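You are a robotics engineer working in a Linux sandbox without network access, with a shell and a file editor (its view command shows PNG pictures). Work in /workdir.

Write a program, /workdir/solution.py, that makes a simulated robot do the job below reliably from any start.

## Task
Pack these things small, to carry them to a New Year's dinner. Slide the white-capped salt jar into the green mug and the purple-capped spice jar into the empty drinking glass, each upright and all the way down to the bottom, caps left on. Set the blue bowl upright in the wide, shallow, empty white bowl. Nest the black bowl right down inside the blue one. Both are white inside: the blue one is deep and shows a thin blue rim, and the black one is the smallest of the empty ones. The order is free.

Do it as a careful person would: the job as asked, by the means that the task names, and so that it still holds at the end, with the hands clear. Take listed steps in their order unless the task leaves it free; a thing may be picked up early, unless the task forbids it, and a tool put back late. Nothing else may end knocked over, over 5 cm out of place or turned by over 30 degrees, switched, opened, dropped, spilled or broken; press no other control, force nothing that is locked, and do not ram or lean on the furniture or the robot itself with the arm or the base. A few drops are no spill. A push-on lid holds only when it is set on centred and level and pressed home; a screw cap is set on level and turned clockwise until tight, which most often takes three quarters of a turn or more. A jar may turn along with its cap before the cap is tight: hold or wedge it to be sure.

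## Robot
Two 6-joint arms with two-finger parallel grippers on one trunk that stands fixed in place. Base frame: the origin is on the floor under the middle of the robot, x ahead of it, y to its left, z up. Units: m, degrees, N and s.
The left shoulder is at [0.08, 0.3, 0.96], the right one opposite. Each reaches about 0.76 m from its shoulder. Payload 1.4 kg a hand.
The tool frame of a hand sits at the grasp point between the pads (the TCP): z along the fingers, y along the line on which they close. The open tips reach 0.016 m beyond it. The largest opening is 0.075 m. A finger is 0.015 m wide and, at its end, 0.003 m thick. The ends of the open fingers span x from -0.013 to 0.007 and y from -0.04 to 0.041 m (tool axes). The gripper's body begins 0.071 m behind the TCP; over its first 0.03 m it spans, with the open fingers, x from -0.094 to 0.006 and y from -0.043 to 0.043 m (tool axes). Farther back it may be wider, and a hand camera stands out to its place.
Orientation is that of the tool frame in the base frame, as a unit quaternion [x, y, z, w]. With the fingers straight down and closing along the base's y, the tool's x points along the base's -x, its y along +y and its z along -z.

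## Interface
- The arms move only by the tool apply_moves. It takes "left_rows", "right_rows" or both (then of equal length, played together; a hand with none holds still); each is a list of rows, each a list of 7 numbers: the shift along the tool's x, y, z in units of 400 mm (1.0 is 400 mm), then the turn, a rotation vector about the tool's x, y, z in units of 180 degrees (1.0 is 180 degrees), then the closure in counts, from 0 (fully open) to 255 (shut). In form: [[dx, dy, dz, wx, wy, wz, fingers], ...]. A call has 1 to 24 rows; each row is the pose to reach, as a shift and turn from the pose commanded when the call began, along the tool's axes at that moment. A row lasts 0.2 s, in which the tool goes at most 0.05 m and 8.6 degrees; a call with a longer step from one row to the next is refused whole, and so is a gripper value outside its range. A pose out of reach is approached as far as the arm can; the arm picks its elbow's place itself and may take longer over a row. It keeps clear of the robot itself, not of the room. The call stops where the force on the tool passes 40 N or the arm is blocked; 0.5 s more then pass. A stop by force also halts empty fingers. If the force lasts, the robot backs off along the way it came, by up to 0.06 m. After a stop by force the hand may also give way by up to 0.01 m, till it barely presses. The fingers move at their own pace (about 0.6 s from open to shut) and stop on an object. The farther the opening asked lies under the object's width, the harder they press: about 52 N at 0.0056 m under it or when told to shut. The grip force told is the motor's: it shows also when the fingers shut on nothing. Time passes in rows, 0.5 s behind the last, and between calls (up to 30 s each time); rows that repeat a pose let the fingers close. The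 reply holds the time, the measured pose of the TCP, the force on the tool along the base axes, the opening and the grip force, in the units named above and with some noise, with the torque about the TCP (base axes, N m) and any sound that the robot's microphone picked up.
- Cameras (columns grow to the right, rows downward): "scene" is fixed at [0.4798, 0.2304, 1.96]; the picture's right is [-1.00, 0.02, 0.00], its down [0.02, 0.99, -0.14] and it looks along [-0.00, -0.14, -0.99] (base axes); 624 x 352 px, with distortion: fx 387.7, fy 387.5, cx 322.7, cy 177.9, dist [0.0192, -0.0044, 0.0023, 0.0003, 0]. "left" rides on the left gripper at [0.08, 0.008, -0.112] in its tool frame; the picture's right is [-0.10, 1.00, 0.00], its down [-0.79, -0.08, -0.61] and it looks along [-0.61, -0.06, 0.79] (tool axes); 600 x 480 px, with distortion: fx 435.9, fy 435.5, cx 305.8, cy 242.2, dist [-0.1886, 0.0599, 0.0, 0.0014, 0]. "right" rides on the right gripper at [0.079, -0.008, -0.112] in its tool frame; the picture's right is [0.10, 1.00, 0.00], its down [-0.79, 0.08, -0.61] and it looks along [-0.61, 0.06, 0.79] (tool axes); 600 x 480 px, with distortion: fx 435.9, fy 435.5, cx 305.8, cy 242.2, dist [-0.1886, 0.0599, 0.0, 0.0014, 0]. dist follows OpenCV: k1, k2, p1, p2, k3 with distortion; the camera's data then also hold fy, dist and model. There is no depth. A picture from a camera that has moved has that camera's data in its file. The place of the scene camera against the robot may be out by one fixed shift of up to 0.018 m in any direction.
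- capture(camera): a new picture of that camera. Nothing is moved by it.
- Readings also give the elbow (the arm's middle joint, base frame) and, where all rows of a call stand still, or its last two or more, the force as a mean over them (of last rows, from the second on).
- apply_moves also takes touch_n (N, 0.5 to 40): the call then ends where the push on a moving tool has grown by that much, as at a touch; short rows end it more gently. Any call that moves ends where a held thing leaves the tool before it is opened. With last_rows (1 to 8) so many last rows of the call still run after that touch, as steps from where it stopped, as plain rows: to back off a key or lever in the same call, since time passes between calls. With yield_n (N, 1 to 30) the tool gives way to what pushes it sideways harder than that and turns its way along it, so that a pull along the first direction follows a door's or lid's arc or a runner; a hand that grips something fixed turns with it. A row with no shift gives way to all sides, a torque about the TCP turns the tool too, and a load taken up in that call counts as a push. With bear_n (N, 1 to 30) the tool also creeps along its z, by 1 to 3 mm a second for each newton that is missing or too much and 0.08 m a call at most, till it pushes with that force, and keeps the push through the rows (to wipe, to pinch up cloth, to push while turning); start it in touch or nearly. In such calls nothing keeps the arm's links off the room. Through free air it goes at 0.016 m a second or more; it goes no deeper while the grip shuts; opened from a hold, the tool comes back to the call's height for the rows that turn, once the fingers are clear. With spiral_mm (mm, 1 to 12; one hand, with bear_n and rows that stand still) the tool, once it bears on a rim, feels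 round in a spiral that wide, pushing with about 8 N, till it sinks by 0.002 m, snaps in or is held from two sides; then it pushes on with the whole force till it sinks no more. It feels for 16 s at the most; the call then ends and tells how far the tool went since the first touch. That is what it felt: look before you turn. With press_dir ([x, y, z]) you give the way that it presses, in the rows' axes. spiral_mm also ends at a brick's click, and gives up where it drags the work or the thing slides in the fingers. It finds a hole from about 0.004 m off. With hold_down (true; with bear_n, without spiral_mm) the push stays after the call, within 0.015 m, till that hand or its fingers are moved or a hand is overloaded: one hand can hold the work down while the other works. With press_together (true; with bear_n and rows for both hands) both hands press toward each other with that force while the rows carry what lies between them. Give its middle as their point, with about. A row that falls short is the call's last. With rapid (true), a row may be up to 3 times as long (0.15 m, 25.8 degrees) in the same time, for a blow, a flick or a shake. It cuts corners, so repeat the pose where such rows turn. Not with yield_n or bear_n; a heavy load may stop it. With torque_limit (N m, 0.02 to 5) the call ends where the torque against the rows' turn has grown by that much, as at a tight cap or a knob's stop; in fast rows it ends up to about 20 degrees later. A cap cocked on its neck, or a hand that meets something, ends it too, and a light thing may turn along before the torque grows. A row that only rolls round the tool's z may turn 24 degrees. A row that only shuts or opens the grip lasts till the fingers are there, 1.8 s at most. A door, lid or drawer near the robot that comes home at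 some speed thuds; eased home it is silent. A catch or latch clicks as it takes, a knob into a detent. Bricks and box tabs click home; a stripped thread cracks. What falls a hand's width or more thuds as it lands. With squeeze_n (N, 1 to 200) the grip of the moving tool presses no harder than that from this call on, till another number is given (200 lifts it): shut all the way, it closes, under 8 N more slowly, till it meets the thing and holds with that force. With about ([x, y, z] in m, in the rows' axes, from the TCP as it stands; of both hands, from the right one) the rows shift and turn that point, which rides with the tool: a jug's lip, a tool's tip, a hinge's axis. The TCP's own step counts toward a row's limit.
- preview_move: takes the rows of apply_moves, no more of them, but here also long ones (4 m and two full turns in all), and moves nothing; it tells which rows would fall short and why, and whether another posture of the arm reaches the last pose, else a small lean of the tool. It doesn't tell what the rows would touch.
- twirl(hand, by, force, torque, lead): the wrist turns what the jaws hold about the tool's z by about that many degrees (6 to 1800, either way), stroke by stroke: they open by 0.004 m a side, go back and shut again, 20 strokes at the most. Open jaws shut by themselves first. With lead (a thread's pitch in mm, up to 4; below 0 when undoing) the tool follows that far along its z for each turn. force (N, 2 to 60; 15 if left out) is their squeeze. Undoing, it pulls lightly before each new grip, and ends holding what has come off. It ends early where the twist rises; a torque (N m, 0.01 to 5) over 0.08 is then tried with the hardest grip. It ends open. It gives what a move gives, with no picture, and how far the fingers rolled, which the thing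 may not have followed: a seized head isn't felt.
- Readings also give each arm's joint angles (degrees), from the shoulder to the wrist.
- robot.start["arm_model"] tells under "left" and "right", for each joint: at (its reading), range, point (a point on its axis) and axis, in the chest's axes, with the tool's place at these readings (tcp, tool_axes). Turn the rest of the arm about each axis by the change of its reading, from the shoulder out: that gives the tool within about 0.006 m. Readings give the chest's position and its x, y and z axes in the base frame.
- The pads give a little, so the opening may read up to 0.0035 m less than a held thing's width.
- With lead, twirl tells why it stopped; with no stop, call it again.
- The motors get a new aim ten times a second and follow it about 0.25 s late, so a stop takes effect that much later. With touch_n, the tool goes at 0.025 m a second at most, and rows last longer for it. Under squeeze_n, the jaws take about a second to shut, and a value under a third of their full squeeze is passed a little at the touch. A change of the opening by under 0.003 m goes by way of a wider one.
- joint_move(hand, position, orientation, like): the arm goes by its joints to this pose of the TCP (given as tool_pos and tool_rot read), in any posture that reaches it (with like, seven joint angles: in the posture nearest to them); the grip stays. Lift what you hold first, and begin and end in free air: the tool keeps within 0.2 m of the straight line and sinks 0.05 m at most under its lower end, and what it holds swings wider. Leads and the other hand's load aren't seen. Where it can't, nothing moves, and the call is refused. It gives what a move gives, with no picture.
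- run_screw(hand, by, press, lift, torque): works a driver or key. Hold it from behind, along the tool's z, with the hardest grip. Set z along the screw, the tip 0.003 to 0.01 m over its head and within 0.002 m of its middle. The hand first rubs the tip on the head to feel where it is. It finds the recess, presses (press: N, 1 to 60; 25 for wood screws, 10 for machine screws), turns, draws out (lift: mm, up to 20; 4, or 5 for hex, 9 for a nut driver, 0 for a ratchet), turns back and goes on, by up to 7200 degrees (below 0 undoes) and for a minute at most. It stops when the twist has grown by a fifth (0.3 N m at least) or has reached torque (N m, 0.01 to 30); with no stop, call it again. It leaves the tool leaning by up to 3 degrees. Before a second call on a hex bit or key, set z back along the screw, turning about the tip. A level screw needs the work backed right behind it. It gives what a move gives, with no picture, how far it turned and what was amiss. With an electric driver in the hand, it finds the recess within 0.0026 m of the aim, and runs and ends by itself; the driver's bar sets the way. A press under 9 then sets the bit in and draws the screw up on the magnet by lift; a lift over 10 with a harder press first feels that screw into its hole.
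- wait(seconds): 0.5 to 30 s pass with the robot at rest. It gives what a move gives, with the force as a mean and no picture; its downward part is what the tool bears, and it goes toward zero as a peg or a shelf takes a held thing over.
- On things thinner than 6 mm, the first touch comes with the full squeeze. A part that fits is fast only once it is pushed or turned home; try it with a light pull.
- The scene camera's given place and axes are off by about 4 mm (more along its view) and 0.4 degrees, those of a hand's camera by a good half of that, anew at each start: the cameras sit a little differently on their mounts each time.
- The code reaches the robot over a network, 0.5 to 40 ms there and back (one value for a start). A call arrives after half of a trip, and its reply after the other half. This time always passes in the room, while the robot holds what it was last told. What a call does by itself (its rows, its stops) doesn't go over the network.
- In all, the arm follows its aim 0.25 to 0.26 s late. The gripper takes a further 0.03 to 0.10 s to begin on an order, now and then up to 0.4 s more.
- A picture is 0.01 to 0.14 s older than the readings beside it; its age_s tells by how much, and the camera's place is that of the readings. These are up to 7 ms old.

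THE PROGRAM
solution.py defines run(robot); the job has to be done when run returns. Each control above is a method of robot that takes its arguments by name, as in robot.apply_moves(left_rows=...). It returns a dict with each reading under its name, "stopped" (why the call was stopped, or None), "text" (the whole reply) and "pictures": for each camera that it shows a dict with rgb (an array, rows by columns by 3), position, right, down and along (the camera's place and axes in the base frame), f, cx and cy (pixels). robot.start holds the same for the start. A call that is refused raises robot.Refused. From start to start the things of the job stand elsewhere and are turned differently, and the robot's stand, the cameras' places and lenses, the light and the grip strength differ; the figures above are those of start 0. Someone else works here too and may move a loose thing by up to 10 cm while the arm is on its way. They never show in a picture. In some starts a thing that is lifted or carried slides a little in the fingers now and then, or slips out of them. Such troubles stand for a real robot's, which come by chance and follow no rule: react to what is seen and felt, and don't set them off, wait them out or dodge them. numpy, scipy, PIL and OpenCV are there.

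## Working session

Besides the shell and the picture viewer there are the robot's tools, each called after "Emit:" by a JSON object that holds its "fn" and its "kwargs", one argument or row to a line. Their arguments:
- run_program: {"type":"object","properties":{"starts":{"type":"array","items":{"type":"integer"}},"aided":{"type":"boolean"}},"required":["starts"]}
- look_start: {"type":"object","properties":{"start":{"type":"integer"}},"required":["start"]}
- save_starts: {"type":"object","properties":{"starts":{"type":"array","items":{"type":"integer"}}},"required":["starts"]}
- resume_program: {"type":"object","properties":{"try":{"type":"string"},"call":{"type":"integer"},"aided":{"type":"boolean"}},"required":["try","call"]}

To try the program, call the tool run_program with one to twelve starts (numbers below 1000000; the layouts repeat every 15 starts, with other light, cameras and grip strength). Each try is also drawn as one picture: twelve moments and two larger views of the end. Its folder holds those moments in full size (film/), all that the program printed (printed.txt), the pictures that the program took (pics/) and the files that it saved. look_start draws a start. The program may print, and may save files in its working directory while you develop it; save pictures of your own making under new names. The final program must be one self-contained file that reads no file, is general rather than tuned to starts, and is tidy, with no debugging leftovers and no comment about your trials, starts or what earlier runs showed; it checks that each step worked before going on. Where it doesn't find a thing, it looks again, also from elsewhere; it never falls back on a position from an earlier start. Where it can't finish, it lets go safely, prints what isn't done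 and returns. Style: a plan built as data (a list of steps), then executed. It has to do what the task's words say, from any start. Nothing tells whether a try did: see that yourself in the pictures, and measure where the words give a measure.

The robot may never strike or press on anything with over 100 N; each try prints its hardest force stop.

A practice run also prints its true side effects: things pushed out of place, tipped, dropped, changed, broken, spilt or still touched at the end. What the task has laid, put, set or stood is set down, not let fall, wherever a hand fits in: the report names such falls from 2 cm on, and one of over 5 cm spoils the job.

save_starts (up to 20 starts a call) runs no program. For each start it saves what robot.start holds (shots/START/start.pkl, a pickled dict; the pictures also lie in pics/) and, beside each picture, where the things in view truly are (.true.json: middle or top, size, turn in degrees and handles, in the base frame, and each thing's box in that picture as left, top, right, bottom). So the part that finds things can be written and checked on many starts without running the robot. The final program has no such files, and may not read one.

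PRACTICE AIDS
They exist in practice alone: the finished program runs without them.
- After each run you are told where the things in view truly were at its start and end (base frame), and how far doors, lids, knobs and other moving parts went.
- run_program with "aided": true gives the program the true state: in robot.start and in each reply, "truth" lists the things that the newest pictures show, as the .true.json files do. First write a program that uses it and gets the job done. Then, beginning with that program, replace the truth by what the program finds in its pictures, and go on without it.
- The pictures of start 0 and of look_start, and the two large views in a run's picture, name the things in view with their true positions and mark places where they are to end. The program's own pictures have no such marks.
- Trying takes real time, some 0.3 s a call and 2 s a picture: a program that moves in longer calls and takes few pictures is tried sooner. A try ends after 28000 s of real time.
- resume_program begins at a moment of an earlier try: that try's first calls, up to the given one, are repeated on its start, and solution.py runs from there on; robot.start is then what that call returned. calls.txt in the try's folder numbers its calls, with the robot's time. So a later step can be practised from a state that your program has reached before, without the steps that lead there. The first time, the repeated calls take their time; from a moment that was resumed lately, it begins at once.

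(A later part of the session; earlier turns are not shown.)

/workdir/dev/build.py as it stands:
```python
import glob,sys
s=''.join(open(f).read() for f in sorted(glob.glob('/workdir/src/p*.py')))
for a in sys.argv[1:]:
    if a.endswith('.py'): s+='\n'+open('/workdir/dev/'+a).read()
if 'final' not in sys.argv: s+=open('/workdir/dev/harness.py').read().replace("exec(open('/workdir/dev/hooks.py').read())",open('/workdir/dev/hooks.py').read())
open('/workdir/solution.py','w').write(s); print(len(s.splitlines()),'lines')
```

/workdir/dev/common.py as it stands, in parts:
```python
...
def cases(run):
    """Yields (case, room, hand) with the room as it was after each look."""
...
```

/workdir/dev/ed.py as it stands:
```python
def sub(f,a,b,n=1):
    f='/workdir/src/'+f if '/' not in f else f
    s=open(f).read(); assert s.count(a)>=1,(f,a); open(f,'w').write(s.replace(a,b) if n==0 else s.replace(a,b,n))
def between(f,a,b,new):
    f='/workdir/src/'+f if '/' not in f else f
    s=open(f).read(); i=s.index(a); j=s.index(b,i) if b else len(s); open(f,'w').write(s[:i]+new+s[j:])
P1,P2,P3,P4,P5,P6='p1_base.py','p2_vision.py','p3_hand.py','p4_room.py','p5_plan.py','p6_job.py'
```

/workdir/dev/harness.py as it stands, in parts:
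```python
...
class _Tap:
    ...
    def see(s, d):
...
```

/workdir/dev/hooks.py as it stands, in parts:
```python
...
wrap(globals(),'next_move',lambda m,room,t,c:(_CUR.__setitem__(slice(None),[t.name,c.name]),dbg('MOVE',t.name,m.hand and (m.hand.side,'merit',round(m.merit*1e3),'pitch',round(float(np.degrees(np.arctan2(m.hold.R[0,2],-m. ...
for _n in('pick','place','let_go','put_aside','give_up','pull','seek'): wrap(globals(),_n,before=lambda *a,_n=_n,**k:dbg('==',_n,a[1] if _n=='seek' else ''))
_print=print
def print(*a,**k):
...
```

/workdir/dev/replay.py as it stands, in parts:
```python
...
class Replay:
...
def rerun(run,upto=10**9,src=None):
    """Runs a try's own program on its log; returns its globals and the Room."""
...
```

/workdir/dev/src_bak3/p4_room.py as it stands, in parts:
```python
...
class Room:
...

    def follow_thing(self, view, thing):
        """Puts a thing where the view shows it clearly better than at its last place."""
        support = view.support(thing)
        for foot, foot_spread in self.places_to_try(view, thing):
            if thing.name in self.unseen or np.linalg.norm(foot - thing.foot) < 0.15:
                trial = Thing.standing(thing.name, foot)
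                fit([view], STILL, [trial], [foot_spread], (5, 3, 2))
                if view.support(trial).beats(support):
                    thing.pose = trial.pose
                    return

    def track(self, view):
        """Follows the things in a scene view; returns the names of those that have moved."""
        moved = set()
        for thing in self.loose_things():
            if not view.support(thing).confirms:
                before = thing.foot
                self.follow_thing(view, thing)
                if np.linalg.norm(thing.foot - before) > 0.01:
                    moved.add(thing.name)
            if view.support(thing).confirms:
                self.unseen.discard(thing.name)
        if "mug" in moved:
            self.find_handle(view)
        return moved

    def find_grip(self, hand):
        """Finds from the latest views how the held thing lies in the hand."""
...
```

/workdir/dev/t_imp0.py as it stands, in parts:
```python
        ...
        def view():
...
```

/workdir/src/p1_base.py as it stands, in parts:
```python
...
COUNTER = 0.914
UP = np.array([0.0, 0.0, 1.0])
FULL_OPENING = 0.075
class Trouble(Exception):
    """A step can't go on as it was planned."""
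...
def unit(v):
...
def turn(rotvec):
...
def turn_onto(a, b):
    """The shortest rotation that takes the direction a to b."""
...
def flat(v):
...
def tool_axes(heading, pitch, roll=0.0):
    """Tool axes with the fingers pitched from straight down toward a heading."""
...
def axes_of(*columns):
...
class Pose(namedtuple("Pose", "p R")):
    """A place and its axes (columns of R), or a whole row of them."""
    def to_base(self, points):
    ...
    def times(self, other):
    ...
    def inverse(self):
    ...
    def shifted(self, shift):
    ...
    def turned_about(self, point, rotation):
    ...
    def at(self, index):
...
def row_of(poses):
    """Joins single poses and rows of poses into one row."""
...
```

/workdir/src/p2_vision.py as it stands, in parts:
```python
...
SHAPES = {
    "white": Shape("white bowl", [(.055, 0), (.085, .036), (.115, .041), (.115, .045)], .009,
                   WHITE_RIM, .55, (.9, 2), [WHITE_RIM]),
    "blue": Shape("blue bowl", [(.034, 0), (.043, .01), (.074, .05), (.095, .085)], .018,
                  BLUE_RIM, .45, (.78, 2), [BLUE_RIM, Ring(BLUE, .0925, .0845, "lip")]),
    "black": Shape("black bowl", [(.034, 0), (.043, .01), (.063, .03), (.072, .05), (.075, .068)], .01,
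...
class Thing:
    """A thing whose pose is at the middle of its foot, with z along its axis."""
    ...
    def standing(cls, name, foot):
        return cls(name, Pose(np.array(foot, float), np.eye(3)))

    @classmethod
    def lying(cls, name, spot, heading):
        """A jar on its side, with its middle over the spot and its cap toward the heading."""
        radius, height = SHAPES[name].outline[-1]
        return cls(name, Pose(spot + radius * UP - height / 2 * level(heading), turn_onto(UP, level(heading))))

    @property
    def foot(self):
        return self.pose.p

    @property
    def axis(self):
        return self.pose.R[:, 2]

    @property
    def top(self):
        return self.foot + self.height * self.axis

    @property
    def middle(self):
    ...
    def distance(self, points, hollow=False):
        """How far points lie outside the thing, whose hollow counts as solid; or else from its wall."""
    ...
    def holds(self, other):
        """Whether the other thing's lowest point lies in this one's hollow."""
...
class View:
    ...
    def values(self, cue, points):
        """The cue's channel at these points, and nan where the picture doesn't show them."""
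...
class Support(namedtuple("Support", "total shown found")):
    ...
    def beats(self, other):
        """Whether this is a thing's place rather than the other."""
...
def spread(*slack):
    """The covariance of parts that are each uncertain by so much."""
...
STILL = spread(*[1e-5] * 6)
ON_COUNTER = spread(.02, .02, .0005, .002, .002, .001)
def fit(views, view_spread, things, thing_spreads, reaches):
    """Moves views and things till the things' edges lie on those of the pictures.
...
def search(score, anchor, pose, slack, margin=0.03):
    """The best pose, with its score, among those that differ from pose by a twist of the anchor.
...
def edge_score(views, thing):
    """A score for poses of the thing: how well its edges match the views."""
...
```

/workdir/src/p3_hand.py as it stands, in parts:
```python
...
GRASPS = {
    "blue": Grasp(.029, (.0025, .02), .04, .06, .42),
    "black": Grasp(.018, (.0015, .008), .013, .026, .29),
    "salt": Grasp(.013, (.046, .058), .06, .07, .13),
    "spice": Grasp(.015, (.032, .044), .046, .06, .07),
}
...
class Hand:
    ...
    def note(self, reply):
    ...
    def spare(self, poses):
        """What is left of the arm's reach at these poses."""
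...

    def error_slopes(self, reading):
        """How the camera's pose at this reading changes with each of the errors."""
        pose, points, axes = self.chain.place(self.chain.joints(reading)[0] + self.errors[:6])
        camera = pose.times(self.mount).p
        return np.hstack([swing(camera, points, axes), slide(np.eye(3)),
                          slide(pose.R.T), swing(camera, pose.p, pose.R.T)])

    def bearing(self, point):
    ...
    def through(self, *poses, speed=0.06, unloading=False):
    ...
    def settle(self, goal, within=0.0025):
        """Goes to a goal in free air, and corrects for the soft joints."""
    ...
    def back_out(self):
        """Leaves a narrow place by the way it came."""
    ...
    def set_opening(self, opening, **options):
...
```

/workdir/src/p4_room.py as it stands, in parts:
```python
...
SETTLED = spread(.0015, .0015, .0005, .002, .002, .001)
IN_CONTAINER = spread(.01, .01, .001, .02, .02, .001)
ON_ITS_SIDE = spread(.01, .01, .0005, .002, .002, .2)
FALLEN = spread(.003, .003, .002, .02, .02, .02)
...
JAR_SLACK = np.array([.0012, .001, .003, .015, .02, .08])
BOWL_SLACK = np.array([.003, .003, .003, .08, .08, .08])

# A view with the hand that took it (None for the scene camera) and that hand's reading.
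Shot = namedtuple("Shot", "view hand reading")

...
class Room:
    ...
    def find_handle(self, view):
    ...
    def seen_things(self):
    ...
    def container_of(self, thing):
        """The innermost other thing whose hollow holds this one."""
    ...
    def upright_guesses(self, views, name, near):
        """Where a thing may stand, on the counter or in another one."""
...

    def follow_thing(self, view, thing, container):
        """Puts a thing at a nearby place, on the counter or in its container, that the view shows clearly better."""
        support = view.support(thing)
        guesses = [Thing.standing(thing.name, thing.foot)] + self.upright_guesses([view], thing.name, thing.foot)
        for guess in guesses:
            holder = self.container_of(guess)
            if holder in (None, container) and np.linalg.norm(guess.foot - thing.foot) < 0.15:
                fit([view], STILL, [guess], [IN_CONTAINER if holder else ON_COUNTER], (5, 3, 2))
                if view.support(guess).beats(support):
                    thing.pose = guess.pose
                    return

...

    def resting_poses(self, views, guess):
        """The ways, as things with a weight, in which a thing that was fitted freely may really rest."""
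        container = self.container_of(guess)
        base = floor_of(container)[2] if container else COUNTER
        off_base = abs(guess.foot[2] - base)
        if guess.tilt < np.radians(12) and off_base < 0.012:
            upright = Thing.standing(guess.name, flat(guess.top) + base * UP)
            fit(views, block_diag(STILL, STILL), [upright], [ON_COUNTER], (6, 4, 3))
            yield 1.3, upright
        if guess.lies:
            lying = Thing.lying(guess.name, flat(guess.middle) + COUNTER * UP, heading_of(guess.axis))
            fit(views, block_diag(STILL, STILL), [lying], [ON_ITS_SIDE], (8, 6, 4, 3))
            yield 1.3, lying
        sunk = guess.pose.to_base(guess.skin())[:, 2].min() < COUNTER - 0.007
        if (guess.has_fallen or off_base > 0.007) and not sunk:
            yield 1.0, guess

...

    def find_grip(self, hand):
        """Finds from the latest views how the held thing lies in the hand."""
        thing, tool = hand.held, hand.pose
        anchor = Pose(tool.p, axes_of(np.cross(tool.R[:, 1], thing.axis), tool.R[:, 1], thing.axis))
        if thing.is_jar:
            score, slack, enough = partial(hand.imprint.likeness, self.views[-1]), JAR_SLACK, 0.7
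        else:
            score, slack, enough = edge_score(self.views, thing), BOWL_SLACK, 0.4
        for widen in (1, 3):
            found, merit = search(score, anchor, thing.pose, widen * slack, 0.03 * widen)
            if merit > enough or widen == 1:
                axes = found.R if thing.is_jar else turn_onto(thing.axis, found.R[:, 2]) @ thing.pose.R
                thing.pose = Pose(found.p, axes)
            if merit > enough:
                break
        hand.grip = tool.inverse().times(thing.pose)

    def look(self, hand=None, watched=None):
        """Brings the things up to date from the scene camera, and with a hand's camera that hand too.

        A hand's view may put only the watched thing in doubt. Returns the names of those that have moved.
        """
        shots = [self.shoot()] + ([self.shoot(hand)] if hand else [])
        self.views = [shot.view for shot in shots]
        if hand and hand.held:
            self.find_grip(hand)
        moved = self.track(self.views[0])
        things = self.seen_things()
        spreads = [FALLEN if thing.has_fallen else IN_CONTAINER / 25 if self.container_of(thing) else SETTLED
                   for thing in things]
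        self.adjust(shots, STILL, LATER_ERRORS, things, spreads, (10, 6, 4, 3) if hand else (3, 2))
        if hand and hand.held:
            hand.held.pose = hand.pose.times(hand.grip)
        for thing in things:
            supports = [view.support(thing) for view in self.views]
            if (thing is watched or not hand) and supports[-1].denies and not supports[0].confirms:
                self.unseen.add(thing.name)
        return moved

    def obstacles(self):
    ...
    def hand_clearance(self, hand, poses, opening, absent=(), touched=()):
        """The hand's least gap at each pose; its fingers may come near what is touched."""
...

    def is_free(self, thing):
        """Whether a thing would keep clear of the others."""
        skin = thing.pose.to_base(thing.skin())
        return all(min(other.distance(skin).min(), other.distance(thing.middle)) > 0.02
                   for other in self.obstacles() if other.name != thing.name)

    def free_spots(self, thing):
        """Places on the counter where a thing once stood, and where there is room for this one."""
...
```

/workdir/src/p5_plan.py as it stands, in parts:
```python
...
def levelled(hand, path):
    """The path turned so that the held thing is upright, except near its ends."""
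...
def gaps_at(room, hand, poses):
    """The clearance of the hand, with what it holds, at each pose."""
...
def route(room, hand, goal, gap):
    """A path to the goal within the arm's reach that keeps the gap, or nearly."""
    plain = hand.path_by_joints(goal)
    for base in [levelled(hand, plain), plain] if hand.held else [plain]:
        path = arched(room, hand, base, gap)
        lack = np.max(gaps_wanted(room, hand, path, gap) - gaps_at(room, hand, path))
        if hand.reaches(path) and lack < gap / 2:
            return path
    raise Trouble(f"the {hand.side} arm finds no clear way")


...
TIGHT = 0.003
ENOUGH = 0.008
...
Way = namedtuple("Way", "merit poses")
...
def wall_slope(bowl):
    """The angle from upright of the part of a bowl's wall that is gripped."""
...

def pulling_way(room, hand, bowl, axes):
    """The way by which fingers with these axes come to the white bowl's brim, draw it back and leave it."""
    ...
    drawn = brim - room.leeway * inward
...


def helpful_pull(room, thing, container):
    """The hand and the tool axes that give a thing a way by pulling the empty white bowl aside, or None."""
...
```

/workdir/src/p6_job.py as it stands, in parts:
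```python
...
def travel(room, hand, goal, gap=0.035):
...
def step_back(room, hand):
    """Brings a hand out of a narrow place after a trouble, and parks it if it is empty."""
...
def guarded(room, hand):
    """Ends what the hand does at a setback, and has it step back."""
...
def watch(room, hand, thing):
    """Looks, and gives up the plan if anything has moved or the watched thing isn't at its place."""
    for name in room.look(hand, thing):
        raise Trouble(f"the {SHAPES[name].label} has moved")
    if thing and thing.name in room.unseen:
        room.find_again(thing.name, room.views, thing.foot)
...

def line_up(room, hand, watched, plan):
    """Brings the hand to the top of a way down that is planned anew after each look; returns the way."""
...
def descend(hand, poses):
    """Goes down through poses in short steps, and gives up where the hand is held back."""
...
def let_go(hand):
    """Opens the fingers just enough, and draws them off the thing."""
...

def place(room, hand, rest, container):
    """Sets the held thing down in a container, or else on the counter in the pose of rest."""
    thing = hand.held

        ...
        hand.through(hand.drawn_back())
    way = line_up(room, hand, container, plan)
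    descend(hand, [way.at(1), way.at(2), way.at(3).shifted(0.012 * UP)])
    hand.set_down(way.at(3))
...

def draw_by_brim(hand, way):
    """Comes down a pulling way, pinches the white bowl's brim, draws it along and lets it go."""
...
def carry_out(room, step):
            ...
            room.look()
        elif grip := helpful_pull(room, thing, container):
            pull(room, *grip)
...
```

```bash
cd /workdir && python3 - <<'EOF'
exec(open('dev/ed.py').read())
# contents ride with their container
between(P4,"    def follow_thing(self","    def resting_poses",'''    def follow_thing(self, view, thing):
        """Puts a thing, with what is in it, at a nearby place on the counter that the view shows clearly better."""
        support = view.support(thing)
        load = [other for other in self.seen_things() if thing.holds(other)]
        for guess in [Thing.standing(thing.name, thing.foot)] + self.upright_guesses([view], thing.name, thing.foot):
            if not self.container_of(guess) and np.linalg.norm(guess.foot - thing.foot) < 0.15:
                fit([view], STILL, [guess], [ON_COUNTER], (5, 3, 2))
                if view.support(guess).beats(support):
                    for other in load:
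                        other.pose = other.pose.shifted(guess.foot - thing.foot)
                    thing.pose = guess.pose
                    return

    def track(self, view):
        """Follows the things that stand on the counter in a scene view; returns the names of those that have moved."""
        moved = set()
        for thing in self.seen_things():
            if not (thing.has_fallen or self.container_of(thing) or view.support(thing).confirms):
                before = thing.foot
                self.follow_thing(view, thing)
                if np.linalg.norm(thing.foot - before) > 0.01:
                    moved.add(thing.name)
        if "mug" in moved:
            self.find_handle(view)
        return moved

''')
sub(P4,"IN_CONTAINER = spread(.01, .01, .001, .02, .02, .001)","IN_CONTAINER = spread(.002, .002, .0002, .004, .004, .0002)")
sub(P4,'''        spreads = [FALLEN if thing.has_fallen else IN_CONTAINER / 25 if self.container_of(thing) else SETTLED
                   for thing in things]''','''        packed = STILL if hand and hand.held else IN_CONTAINER
        spreads = [FALLEN if thing.has_fallen else packed if self.container_of(thing) else SETTLED for thing in things]''')
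between(P4,"    def find_grip(self","    def look(self",'''    def find_grip(self, hand):
        """Finds from the latest views how the held thing lies in the hand; a bowl may have swung down by its rim."""
        thing, tool = hand.held, hand.pose
        tries = [(thing.pose, 1), (thing.pose, 3)]
        if not thing.is_jar:
            hinge = unit(np.cross(tool.p - thing.top, thing.axis))
            tries.append((thing.pose.turned_about(tool.p, turn(DANGLE * hinge)), 3))
        for pose, widen in tries:
            guess = Thing(thing.name, pose)
            if thing.is_jar:
                score, slack, enough = partial(hand.imprint.likeness, self.views[-1]), JAR_SLACK, 0.7
            else:
                score, slack, enough = edge_score(self.views, guess), BOWL_SLACK, 0.4
            anchor = Pose(tool.p, axes_of(np.cross(tool.R[:, 1], guess.axis), tool.R[:, 1], guess.axis))
            found, merit = search(score, anchor, pose, widen * slack, 0.03 * widen)
            if merit > enough or widen == 1:
                axes = found.R if thing.is_jar else turn_onto(guess.axis, found.R[:, 2]) @ pose.R
                thing.pose = Pose(found.p, axes)
            if merit > enough:
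                break
        hand.grip = tool.inverse().times(thing.pose)

''')
sub(P4,'''BOWL_SLACK = np.array([.003, .003, .003, .08, .08, .08])
''','''BOWL_SLACK = np.array([.003, .003, .003, .08, .08, .08])
# How far a bowl swings down once the fingers have only the edge of its rim.
DANGLE = np.radians(52)
''')
sub(P3,'''    def error_slopes(self''','''    @property
    def dangles(self):
        """Whether a held bowl has swung down, so that the pads no longer lie along its wall."""
        return bool(self.held) and not self.held.is_jar and abs(self.grip.R[1, 2]) > 0.92

    def error_slopes(self''')
sub(P5,"[levelled(hand, plain), plain] if hand.held else [plain]","[levelled(hand, plain), plain] if hand.held and not hand.dangles else [plain]")
sub(P5,'''def pulling_way(''','''def rolling_way(room, hand, spot):
    """The way by which a dangling bowl comes down on its foot's edge and rolls upright on a spot."""
    bowl, pose = hand.held, hand.pose
    ahead, tips = unit(flat(bowl.axis)), 0.012 * pose.R[:, 2]
    to_edge = bowl.shape.outline[0][0] * ahead
    lever = pose.p + tips - bowl.foot - turn_onto(UP, bowl.axis) @ to_edge
    arc = turn(np.linspace(0, bowl.tilt, 6)[:, None] * np.cross(ahead, UP)) @ lever + to_edge - tips
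    swerve = turn((hand.bearing(spot) - hand.bearing(bowl.foot)) * UP)
    poses = Pose(spot + np.vstack([arc[0] + 0.02 * UP, arc]) @ swerve.T, np.array([swerve @ pose.R] * 7))
    gap = min(gaps_at(room, hand, poses.at(0)), room.hand_clearance(hand, poses, hand.opening, [bowl.name]).min())
    return Way(min(hand.spare(poses).min(), gap), poses)


def tipping_way(room, hand, bowl, axes):
    """The way by which shut fingers with these axes hook a bowl on its side by the rim's top and draw it back."""
    ahead, above = unit(flat(bowl.axis)), 0.04 * UP
    hook = bowl.top - bowl.radius * turn_onto(UP, bowl.axis) @ ahead - 0.017 * UP - 0.016 * axes[:, 2]
    before, behind = hook + 0.04 * ahead, hook - 0.045 * ahead
    poses = Pose(np.array([before + above, before, behind, behind + above]), np.array([axes] * 4))
    gaps = np.r_[room.hand_clearance(hand, poses.at(slice(2)), 0.0),
                 room.hand_clearance(hand, poses, 0.0, touched=[bowl.name])]
    return Way(min(hand.spare(poses).min(), gaps.min()), poses)


def righted(bowl):
    """A bowl on its side as it would stand once it is tipped back."""
    to_edge = bowl.shape.outline[0][0] * unit(flat(bowl.axis))
    return Thing.standing(bowl.name, flat(bowl.foot + turn_onto(UP, bowl.axis) @ to_edge - to_edge) + COUNTER * UP)


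def helpful_tip(room, bowl):
    """The hand and the tool axes that tip a bowl on its side back onto its foot, or None."""
    if bowl.is_jar or not np.radians(35) < bowl.tilt < np.radians(70):
        return None
    upright = righted(bowl)
    if upright.foot[0] < room.edge + 0.04 or not room.is_free(upright, 0.0, ["white"]):
        return None
    options = []
    for hand, pitch in product(room.hands, np.radians(np.arange(10, 61, 10))):
        axes = tool_axes(hand.bearing(bowl.top), pitch)
        options.append((min(tipping_way(room, hand, bowl, axes).merit, 0.015) - 0.002 * pitch, (hand, axes)))
    merit, grip = max(options, key=itemgetter(0))
    return grip if merit > TIGHT else None


def pulling_way(''')
sub(P4,'''    def is_free(self, thing):
        """Whether a thing would keep clear of the others."""
        skin = thing.pose.to_base(thing.skin())
        return all(min(other.distance(skin).min(), other.distance(thing.middle)) > 0.02
                   for other in self.obstacles() if other.name != thing.name)''','''    def is_free(self, thing, gap=0.02, touched=()):
        """Whether a thing would keep this gap to the others, but for those that it may touch."""
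        skin = thing.pose.to_base(thing.skin())
        return all(min(other.distance(skin).min(), other.distance(thing.middle)) > gap
                   for other in self.obstacles() if other.name not in (thing.name, *touched))''')
sub(P6,'''    for name in room.look(hand, thing):
        raise Trouble(f"the {SHAPES[name].label} has moved")
''','''    moved = room.look(hand, thing)
    if hand.dangles:
        raise Trouble(f"the {hand.held.shape.label} has swung down in the fingers")
    for name in moved:
        raise Trouble(f"the {SHAPES[name].label} has moved")
''')
sub(P6,'''"""Looks, and gives up the plan if anything has moved or the watched thing isn't at its place."""''','''"""Looks, and gives up the plan if anything has moved or slid, or the watched thing isn't at its place."""''')
sub(P6,'''def place(room, hand, rest, container):
    """Sets the held thing down in a container, or else on the counter in the pose of rest."""
''','''def roll_down(room, hand):
    """Stands a bowl that dangles from the fingers on the nearest good spot of the counter."""
    bowl = hand.held
    ways = [(rolling_way(room, hand, spot), spot) for spot in room.free_spots(bowl)]
    way, spot = max(ways, key=lambda option: min(option[0].merit, 0.012) - 0.02 * np.linalg.norm(option[1] - bowl.foot))
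    if way.merit < TIGHT:
        raise Trouble(f"there is no place for the {bowl.shape.label}")
    travel(room, hand, way.poses.at(0), 0.015)
    hand.settle(way.poses.at(0), 0.004)
    hand.through(way.poses.at(slice(1, None)), speed=0.03, unloading=True)
    hand.through(hand.pose, speed=0.025, unloading=True)
    bowl.pose = Pose(spot, np.eye(3))
    let_go(hand)


def place(room, hand, rest, container):
    """Sets the held thing down in a container, or else on the counter in the pose of rest."""
''')
sub(P6,'''    way = line_up(room, hand, container, plan)
''','''    if hand.dangles:
        return roll_down(room, hand)
    way = line_up(room, hand, container and (room.container_of(container) or container), plan)
''')
sub(P6,"hand.through(way.poses.at(slice(1, None)), speed=0.03, unloading=True)","hand.through(*map(way.poses.at, range(1, 7)), speed=0.03, unloading=True)")
sub(P6,'''def draw_by_brim(''','''def tip_back(room, bowl, hand, axes):
    """Tips a bowl that lies on its side back onto its foot, with these tool axes."""
    with guarded(room, hand):
        way = line_up(room, hand, bowl, lambda staying=False: tipping_way(room, hand, bowl, axes))
        hand.set_opening(0.004)
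        descend(hand, [way.at(1)])
        hand.settle(way.at(1))
        hand.way_out = [way.at(3)]
        hand.through(way.at(2), speed=0.03)
        bowl.pose = righted(bowl).pose
    room.unseen.add(bowl.name)
    step_back(room, hand)


def draw_by_brim(''')
sub(P6,'''        elif grip := helpful_pull(''','''        elif grip := helpful_tip(room, thing):
            tip_back(room, thing, *grip)
        elif grip := helpful_pull(''')
EOF
cat > dev/resume.py <<'EOF'
# practice only: feeds the first calls of an earlier dev try from its log, then goes on live
import sys as _s; _s.path.insert(0,'/workdir/dev')
import replay as _rp, json as _js
_CFG=_js.load(open('/workdir/dev/resume.json'))
class _Resumed:
    def __init__(s,robot):
        s.live=robot; s.rep=_rp.Replay(_CFG['run'],_CFG['call']); s.start=s.rep.start; s.Refused=robot.Refused
    def __getattr__(s,name):
        return getattr(s.rep if s.rep.i<s.rep.upto else s.live,name)
_run0=run
def run(robot):
    TAP.r=_Resumed(TAP.r); TAP.start=TAP.r.start; TAP.see(TAP.start)
    if _CFG.get('fresh'):
        ready=get_ready
        def again(room):
            ready(room); TAP.r.rep.upto=0
            for h in room.hands:
                h.note(TAP.r.live.start); h.lead=h.sag=np.zeros(6); step_back(room,h)
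            room.look()
        globals()['get_ready']=again
    _run0(robot)
EOF
echo '{"run":"039_start198","call":123}' > dev/resume.json; sed -i "s/for _n in('pick','place','let_go','put_aside','give_up','pull','seek')/for _n in('pick','place','let_go','put_aside','give_up','pull','seek','roll_down','tip_back')/" dev/hooks.py; python3 dev/build.py resume.py; sed -n 120,127p runs/039_start198/calls.txt; sed -n 165,180p runs/038_start200/calls.txt
```

```text
2252 lines
120 175.0 s apply_moves
121 175.0 s capture
122 175.0 s capture
123 178.6 s apply_moves
124 178.6 s capture
125 178.6 s capture
126 180.9 s apply_moves
127 180.9 s capture
165 224.8 s apply_moves
166 226.9 s apply_moves
167 227.8 s apply_moves
168 228.8 s apply_moves
169 228.8 s capture
170 228.9 s capture
171 232.4 s apply_moves
172 233.4 s apply_moves
173 233.4 s capture
174 233.4 s capture
175 238.3 s apply_moves
176 241.9 s apply_moves
177 242.9 s apply_moves
178 251.0 s apply_moves
179 251.0 s capture
180 251.1 s capture
```

```bash
cd /workdir && cp solution.py /tmp/sol_dev.py && python3 dev/build.py && cp solution.py /tmp/sol_plain.py && cp /tmp/sol_dev.py solution.py && cd dev && python3 - <<'EOF'
import replay
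G,room=replay.rerun('039_start198',125,'/tmp/sol_plain.py')
EOF
tail -n 8 /tmp/rp/debug.txt | cut -c1-200
```

```text
2230 lines
the blue bowl has swung down in the fingers
  #123 r n12 t179 d[193.77  79.9   20.23] p[ 462.6  -98.8 1067.6] F[3.5, -2.0, -0.7] w14.6 g45.7   
LOOK {'white'}  hand [-0.7 -1.1 -2.4] grip [ -24.6 -102.6  -10.5] [52.5  3.6 -3.9] score 0.53 white[-1.3  7.3  1.3] blue[-1.4  6.4 -1.4]tilt49.8/48
       whi76/80 blu58/93 bla51/71 sal39/39 spi27/27 mug28/44 gla28/48 pep30/30 || blu6/28 mug177/190
== TROUBLE the blue bowl has swung down in the fingers
== place 
== roll_down 
    route foot z [29. 31. 37. 37. 37. 45. 45. 45. 45. 45.] tilt [50. 50. 50. 50. 50. 50. 50. 50. 50. 50.]
cpu 35.614870128
```

Emit:
{"fn": "resume_program", "kwargs": {
  "try": "runs/039_start198",
  "call": 123,
  "aided": true
}}

```text
start 198: the program ran to its end; ended at 549 s after 260 calls; force stops 0; side effects: none; picture: runs/040_start198/film.png
truly, at the start (base frame, m): coarse salt jar middle [0.665, -0.19, 0.954], turned -90.0 degrees; mug middle [0.73, -0.005, 0.961], turned -76.0 degrees; garlic powder jar middle [0.679, 0.193, 0.957], turned -59.0 degrees; tumbler middle [0.641, 0.331, 0.96], turned -35.0 degrees; noodle bowl middle [0.473, -0.288, 0.956], turned 177.0 degrees; pasta bowl middle [0.506, 0.062, 0.936], turned 99.0 degrees; cereal bowl middle [0.493, 0.305, 0.948], turned -178.0 degrees; oven mode dial middle [0.367, -0.63, 0.812], turned to 0.0 degrees (shut 0.0, open 270.0); top drawer middle [0.628, -0.249, 0.784], slid to 0.0 (shut 0.0, open 0.475); pan cupboard door middle [0.429, 0.241, 0.513], turned to 0.0 degrees (shut 0.0, open 108.0); garlic powder cap middle [0.679, 0.193, 0.995], turned -59.0 degrees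; coarse salt cap middle [0.665, -0.19, 0.989], turned -90.0 degrees; second drawer middle [0.628, -0.249, 0.639], slid to 0.0 (shut 0.0, open 0.475); rear left burner knob middle [0.719, -0.493, 0.925], turned to 0.0 degrees (shut 0.0, open 150.0)
truly, at the end (base frame, m): mug middle [0.731, -0.006, 0.961], turned -76.0 degrees; garlic powder jar middle [0.644, 0.331, 0.969], turned -98.0 degrees; tumbler middle [0.641, 0.331, 0.96], turned -35.0 degrees; noodle bowl middle [0.495, 0.094, 0.963], turned -151.0 degrees; pasta bowl middle [0.497, 0.096, 0.936], turned 102.0 degrees; cereal bowl middle [0.496, 0.094, 0.973], turned 156.0 degrees; oven mode dial middle [0.367, -0.63, 0.812], turned to 0.0 degrees (shut 0.0, open 270.0); teaspoon middle [0.545, -0.641, 0.921], turned -90.0 degrees
truly, parts that move: oven mode dial turns from 0 (shut) to 270 (open) degrees: 0 at the start, 0 to 0 on the way, 0 at the end; top drawer slides from 0 (shut) to 475 (open) mm: 0 at the start, 0 to 0 on the way, 0 at the end; pan cupboard door turns from 0 (shut) to 108 (open) degrees: 0 at the start, 0 to 0 on the way, 0 at the end; second drawer slides from 0 (shut) to 475 (open) mm: 0 at the start, 0 to 0 on the way, 0 at the end; rear left burner knob turns from 0 (shut) to 150 (open) degrees: 0 at the start, 0 to 0 on the way, 0 at the end; pepper mill crank turns from 0 (shut) to 360 (open) degrees: 0 at the start, 0 to 0 on the way, 0 at the end; kitchen scale tare button slides from 0 (shut) to 2 (open) mm: -0 at the start, -0 to -0 on the way, -0 at the end; front left burner knob turns from 0 (shut) to 150 (open) degrees: 0 at the start, 0 to 0 on the way, 0 at the end
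the blue bowl has swung down in the fingers
right arm: the salt jar has slipped out
```

```bash
cd /workdir && awk '/swung/{f=1} f' runs/040_start198/debug.txt | grep -v "^       [a-z][a-z][a-z][0-9]" | head -42 | cut -c1-190; python3 - <<'EOF'
import pickle
D=pickle.load(open('/workdir/runs/040_start198/log.pkl','rb'))
for i,(n,k,d) in enumerate(D['log'][122:140],123):
    t=[x for x in d.get('truth') or [] if x['name']=='noodle bowl']
    print(i,n,t and (t[0]['centre'],t[0]['tilt']),d.get('text','').split('heard')[-1][:40] if 'heard' in d.get('text','') else '')
EOF
```

```text
== TROUBLE the blue bowl has swung down in the fingers
== place 
== roll_down 
    route foot z [31. 33. 39. 39. 39. 47. 47. 47. 47. 47.] tilt [49. 49. 49. 49. 49. 49. 49. 49. 49. 49.]
  #126 r n8 t212 d[-89.66 -34.34 -56.58] p[ 447.5 -192.6 1074.6] F[7.0, 2.0, -2.3] w14.6 g45.4   
  #127 r n4 t213 d[-12.14   6.06  -3.36] p[ 449.7 -202.1 1078.2] F[0.5, 0.6, -4.9] w14.6 g45.3   
       miss [ 3.8 -0.4  3.5] [-0.2 -0.8 -0.5] sag [ 0.3 -2.7 -0.8 -6.4 -0.  -0.2]
  #128 r n3 t214 d[0.25 3.04 4.62] p[ 451.3 -201.8 1079.3] F[-1.6, -1.0, -5.5] w14.6 g45.6   
       miss [ 2.2 -0.7  2.4] [-0.1 -0.4 -0.2] sag [ 0.3 -2.4 -1.4 -6.4 -0.3 -0.2]
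    settled [ 2.2 -0.7  2.4] [-0.1 -0.4 -0.2] sag [ 0.3 -2.4 -1.4 -6.4 -0.3 -0.2]
  #129 r n17 t218 d[  6.56 -82.59  -9.31] p[ 416.8 -214.5 1058.5] F[4.0, 2.0, 0.7] w14.6 g45.8   
  #130 r n17 t222 d[ 10.55 -88.62   2.21] p[ 384.3 -223.6 1045.2] F[0.9, 0.7, 8.6] w14.6 g45.7   
       miss [-23.3  -8.8 -47.9] [-2.6 10.9 -1. ] sag [-0.3  0.8  2.4  6.5 -1.9 -1.4]
  #131 r n12 t225 d[ -5.13  45.02 -12.55] p[ 384.8 -222.7 1047.2] F[-2.5, -0.3, -0.5] w14.6 g45.3   
       miss [-0.5 -0.9 -2. ] [-0.4  0.2 -0.1] sag [ 0.1 -0.1  0.6  0.  -0.8 -0.2]
== let_go 
  #132 r n2 t226 d[0. 0. 0.] p[ 382.8 -223.5 1041. ] F[-1.6, -0.7, 1.8] w39.7 g0.1   
  #133 r n8 t228 d[  5.32  27.63 -45.17] p[ 361.1 -220.2 1078.3] F[2.3, -1.4, -1.8] w39.7 g0.0   
       miss [1.1 1.  1. ] [ 0.2 -0.2  0.2] sag [ 0.2 -0.1  0.4  0.  -0.8 -0.1]
    settled [1.1 1.  1. ] [ 0.2 -0.2  0.2] sag [ 0.2 -0.1  0.4  0.  -0.8 -0.1]
  #134 r n2 t229 d[0. 0. 0.] p[ 361.  -220.2 1079.3] F[0.9, -1.0, -1.7] w74.8 g0.1   
  #135 r n2 t230 d[0. 0. 0.] p[ 361.  -220.2 1079.4] F[0.0, -1.3, -2.0] w74.8 g0.2   
  #136 r n11 t233 d[-204.45  -82.14 -193.75] p[ 224.  -465.3 1156. ] F[-1.2, 0.2, -5.8] w74.8 g0.0   
  #137 r n2 t234 d[0. 0. 0.] p[ 223.8 -465.5 1156. ] F[-0.4, 0.7, -3.7] w74.8 g0.1   
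LOOK  UNSEEN {'blue'} white[-1.5  7.   0.6] blue[32.8 11.7  0.5]
== seek blue
  #140 r n10 t237 d[ 88.33 218.59 -17.24] p[ 315.8 -262.3 1095.9] F[1.8, -1.2, 2.9] w74.8 g0.0   
  #141 r n2 t238 d[0. 0. 0.] p[ 315.7 -262.3 1095.8] F[1.0, -0.8, 0.5] w74.8 g0.0   
LOOK  UNSEEN {'blue'} hand [0.6 0.1 1. ] white[-1.5  7.2  0.9] blue[32.8 11.7  0.5]
EXAMINED blue[-3.   5.4 -0.5]
   foot blue  (array([ 420.8, -243.6,  913. ]), 'tilt', 0.3, 'in', None, ['72/73', '172/201'])
  #144 r n2 t244 d[0. 0. 0.] p[ 315.6 -262.2 1095.6] F[0.3, -0.7, 1.8] w74.8 g0.2   
  #145 r n10 t247 d[  64.69 -183.83 -129.73] p[ 222.8 -463.5 1159.8] F[-1.0, 0.4, -6.2] w74.8 g0.2   
  #146 r n2 t248 d[0. 0. 0.] p[ 222.7 -463.7 1159.8] F[0.4, -0.1, -1.8] w74.8 g0.0   
MOVE blue ('right', 'merit', 25, 'pitch', 31, 'white', array([0.5 , 0.1 , 0.92]), array([0., 0., 1.]))
== pick 
  #147 r n7 t250 d[ 54.36 155.33  38.55] p[ 317.2 -349.  1089.5] F[0.0, -1.4, 3.0] w74.8 g0.1   
LOOK   hand [-0.4  0.7 -0.2] white[-1.5  7.   0.9] blue[-2.1  4.8 -0.5]
  #150 r n6 t252 d[90.23 42.74 31.85] p[ 339.4 -255.7 1048.5] F[0.8, -2.1, 2.7] w74.8 g0.0   
    settled [-0.5 -0.3  1.5] [ 0.2  0.  -0.3] sag [ 0.5 -0.2  0.6 -0.6 -0.8  0.5]
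LOOK   hand [ 0.7 -0.7 -0.2] white[-1.5  7.   1. ] blue[-1.7  5.6  0.2]
  #153 r n2 t254 d[0. 0. 0.] p[ 339.3 -255.6 1048.4] F[-1.3, -1.3, 1.9] w74.8 g0.1   
123 apply_moves ([0.514, -0.115, 0.972], 48) 
124 capture ([0.514, -0.114, 0.972], 48) 
125 capture ([0.514, -0.114, 0.972], 48) 
126 apply_moves ([0.491, -0.212, 0.977], 50) 
127 apply_moves ([0.495, -0.224, 0.983], 49) 
128 apply_moves ([0.497, -0.226, 0.984], 48) 
129 apply_moves ([0.471, -0.236, 0.968], 44) 
130 apply_moves ([0.455, -0.239, 0.968], 33) 
131 apply_moves ([0.455, -0.24, 0.968], 33) 
132 apply_moves ([0.449, -0.241, 0.967], 27) 
133 apply_moves ([0.424, -0.249, 0.956], 0) 
134 apply_moves ([0.424, -0.249, 0.956], 0) 
135 apply_moves ([0.424, -0.249, 0.956], 0) 
136 apply_moves ([0.424, -0.249, 0.956], 0) 
137 apply_moves ([0.424, -0.249, 0.956], 0) 
138 capture ([0.424, -0.249, 0.956], 0) 
139 capture ([0.424, -0.249, 0.956], 0) 
140 apply_moves ([0.424, -0.249, 0.956], 0) 
```

```bash
cd /workdir && python3 - <<'EOF'
exec(open('dev/ed.py').read())
between(P5,"def rolling_way(","def tipping_way(",'''def foot_edge(bowl):
    """The lowest point of a tilted bowl's foot."""
    return bowl.foot + bowl.shape.outline[0][0] * turn_onto(UP, bowl.axis) @ unit(flat(bowl.axis))


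def righted(bowl):
    """A tilted bowl as it would stand on the counter after rolling back over its foot's edge."""
    foot = foot_edge(bowl) - bowl.shape.outline[0][0] * unit(flat(bowl.axis))
    return Thing.standing(bowl.name, flat(foot) + COUNTER * UP)


def rolling_way(room, hand, spot, share):
    """The way by which a dangling bowl comes down on its foot's edge and rolls upright, by this share, on a spot."""
    bowl = hand.held
    edge, foot = foot_edge(bowl), righted(bowl).foot
    rolls = turn(np.linspace(0, share * bowl.tilt, 6)[:, None] * unit(np.cross(bowl.axis, UP)))
    arc = hand.pose.turned_about(edge, rolls).shifted((COUNTER - edge[2]) * UP - foot)
    swerve = turn((hand.bearing(spot) - hand.bearing(foot)) * UP)
    poses = Pose(spot, swerve).times(row_of([arc.at(0).shifted(0.02 * UP), arc]))
    gap = min(gaps_at(room, hand, poses.at(0)), room.hand_clearance(hand, poses, hand.opening, [bowl.name]).min())
    return Way(min(hand.spare(poses).min(), gap), poses)


''')
between(P5,'''def righted(bowl):
    """A bowl on its side''',"def helpful_tip(","")
between(P6,"def roll_down(","def place(",'''def roll_down(room, hand):
    """Stands a bowl that dangles from the fingers on a good spot of the counter nearby."""
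    bowl, options = hand.held, []
    for spot, share in product(room.free_spots(bowl), (1.0, 0.8, 0.6)):
        way = rolling_way(room, hand, spot, share)
        cost = 0.01 * (np.linalg.norm(spot - bowl.foot) + 1 - share)
        options += [(min(way.merit, ENOUGH) - cost, way.poses, spot)] * bool(way.merit > TIGHT)
    if not options:
        raise Trouble(f"there is no place for the {bowl.shape.label}")
    _, way, spot = max(options, key=itemgetter(0))
    travel(room, hand, way.at(0), 0.015)
    hand.settle(way.at(0), 0.004)
    hand.through(*map(way.at, range(1, len(way.p))), speed=0.04, unloading=True)
    hand.through(hand.pose, speed=0.025, unloading=True)
    bowl.pose = Pose(spot, np.eye(3))
    let_go(hand)


''')
between(P6,"def let_go(","def roll_down(",'''def let_go(hand):
    """Opens the fingers just enough, and draws them off the thing."""
    thing = hand.held
    if not thing.is_jar:
        outward, slope = unit(flat(hand.pose.p - thing.foot)), np.pi / 2 if hand.dangles else wall_slope(thing)
        leaving = 0.045 * (np.cos(slope) * UP + np.sin(slope) * outward) - 0.002 * outward
    hand.held = None
    hand.set_opening(GRASPS[thing.name].release)
    if not thing.is_jar:
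        hand.way_out = [hand.pose.shifted(leaving)]
    hand.back_out()
    hand.set_opening(FULL_OPENING)


''')
between(P6,"def let_go(","def roll_down(",'''def let_go(hand):
    """Opens the fingers just enough, and draws them off the thing."""
    thing, dangled, hand.held = hand.held, hand.dangles, None
    hand.set_opening(GRASPS[thing.name].release)
    if not thing.is_jar:
        outward, slope = unit(flat(hand.pose.p - thing.foot)), np.pi / 2 if dangled else wall_slope(thing)
        along_the_pads = np.cos(slope) * UP + np.sin(slope) * outward
        hand.way_out = [hand.pose.shifted(0.045 * along_the_pads - 0.002 * outward)]
    hand.back_out()
    hand.set_opening(FULL_OPENING)


''')
EOF
cat > dev/t_roll.py <<'EOF'
from common import *
import os
runs=[r.split('/')[-1] for r in sorted(glob.glob('/workdir/runs/0[23][1249]_*')) if os.path.exists(r+'/cases.pkl')]
seen=set()
for run in runs:
    lay=int(run.split('start')[1])%15
    if (lay,run[:3]>'031') in seen: continue
    seen.add((lay,run[:3]>'031')); o=[]; first=None
    for c,room,hand in cases(run):
        if first is None: first=[copy(t) for t in room.things.values() if t.name!='pepper']
        room.first_places=first; room.unseen=set(); room.handle=c.get('handle') and Thing('handle',Pose(*c['handle']))
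        if not hand or c['hands'][hand.side]['held']!='blue': continue
        bowl=room.things['blue']; tool=hand.pose; hinge=unit(np.cross(tool.p-bowl.top,bowl.axis))
        out=unit(np.cross(bowl.axis,hinge)); rim=bowl.top+bowl.radius*out
        bowl.pose=bowl.pose.turned_about(rim,turn(DANGLE*hinge)).shifted(tool.p+0.008*tool.R[:,2]-rim)
        hand.held=bowl; hand.grip=tool.inverse().times(bowl.pose); d=hand.dangles
        if gaps_at(room,hand,hand.pose)<0:
            hand.reading=hand.reading.shifted(0.035*UP); bowl.pose=hand.pose.times(hand.grip)
        ms=[]
        for sh in (1,.8,.6):
            w=max((rolling_way(room,hand,s,sh) for s in room.free_spots(bowl)),key=merit_of); ms.append(round(w.merit*1e3))
        try: route(room,hand,w.poses.at(0),0.015); ok=''
        except Trouble: ok='NOROUTE'
        o.append(f'{np.degrees(bowl.tilt):.0f}{"" if d else "!"}{ms}{ok}')
    print(run,lay,' '.join(o[:5]),flush=True)
EOF
cd dev && python3 t_roll.py
```

```text
021_start102 12 61[4, 9, 9] 53[6, 19, 19] 53[8, 19, 19] 52[8, 19, 19]
021_start103 13 61[5, 8, 8] 53[7, 19, 19] 52[9, 19, 19]
021_start104 14 56[15, 15, 15] 53[16, 19, 19] 52[15, 19, 19]
021_start105 0 62[6, 6, 6] 53[10, 18, 18] 53[11, 19, 19]
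021_start106 1 57[-48, -48, -48] 52[-14, -14, -14]NOROUTE 53[-15, -15, -15]NOROUTE 53[-11, -11, -11]NOROUTE
021_start107 2 62[7, 7, 7] 53[19, 19, 19] 53[19, 19, 19]
021_start108 3 61[3, 8, 8] 53[4, 18, 18] 52[5, 19, 19]
021_start109 4 
021_start110 5 56[-41, -41, -41]NOROUTE 51[-8, -8, -8]NOROUTE 56[-22, -22, -22]NOROUTE 52[2, 2, 2]
021_start111 6 59[12, 12, 12] 52[19, 19, 19] 53[19, 19, 19] 52[19, 19, 19]
022_start112 7 60[-19, -19, -19]NOROUTE 51[19, 20, 20] 52[19, 19, 19]
022_start113 8 60[7, 10, 10] 53[8, 19, 19] 54[8, 18, 18]
022_start114 9 61[8, 8, 8] 54[17, 17, 17] 53[18, 18, 18]
022_start115 10 58[13, 14, 14] 55[16, 17, 17] 53[18, 18, 18] 53[18, 18, 18] 52[19, 20, 20]
022_start116 11 55[-7, -7, -7] 51[19, 19, 19] 53[10, 10, 10] 52[14, 14, 14]
032_start155 5 57[15, 15, 15] 52[20, 20, 20] 56[16, 16, 16] 54[18, 18, 18] 51[20, 20, 20]
032_start156 6 57[14, 14, 14] 52[20, 20, 20] 52[20, 20, 20]
032_start16 1 56[15, 15, 15] 52[19, 19, 19] 52[19, 19, 19]
034_start172 7 56[-4, -4, -4] 51[20, 20, 20] 53[13, 13, 13]
034_start176 11 55[16, 16, 16] 53[19, 19, 19]NOROUTE 52[19, 19, 19]
039_start198 3 62[2, 7, 7] 54[-25, 18, 18] 58[-72, 13, 13] 60![-129, 10, 11] 61![-173, -58, 9]
```

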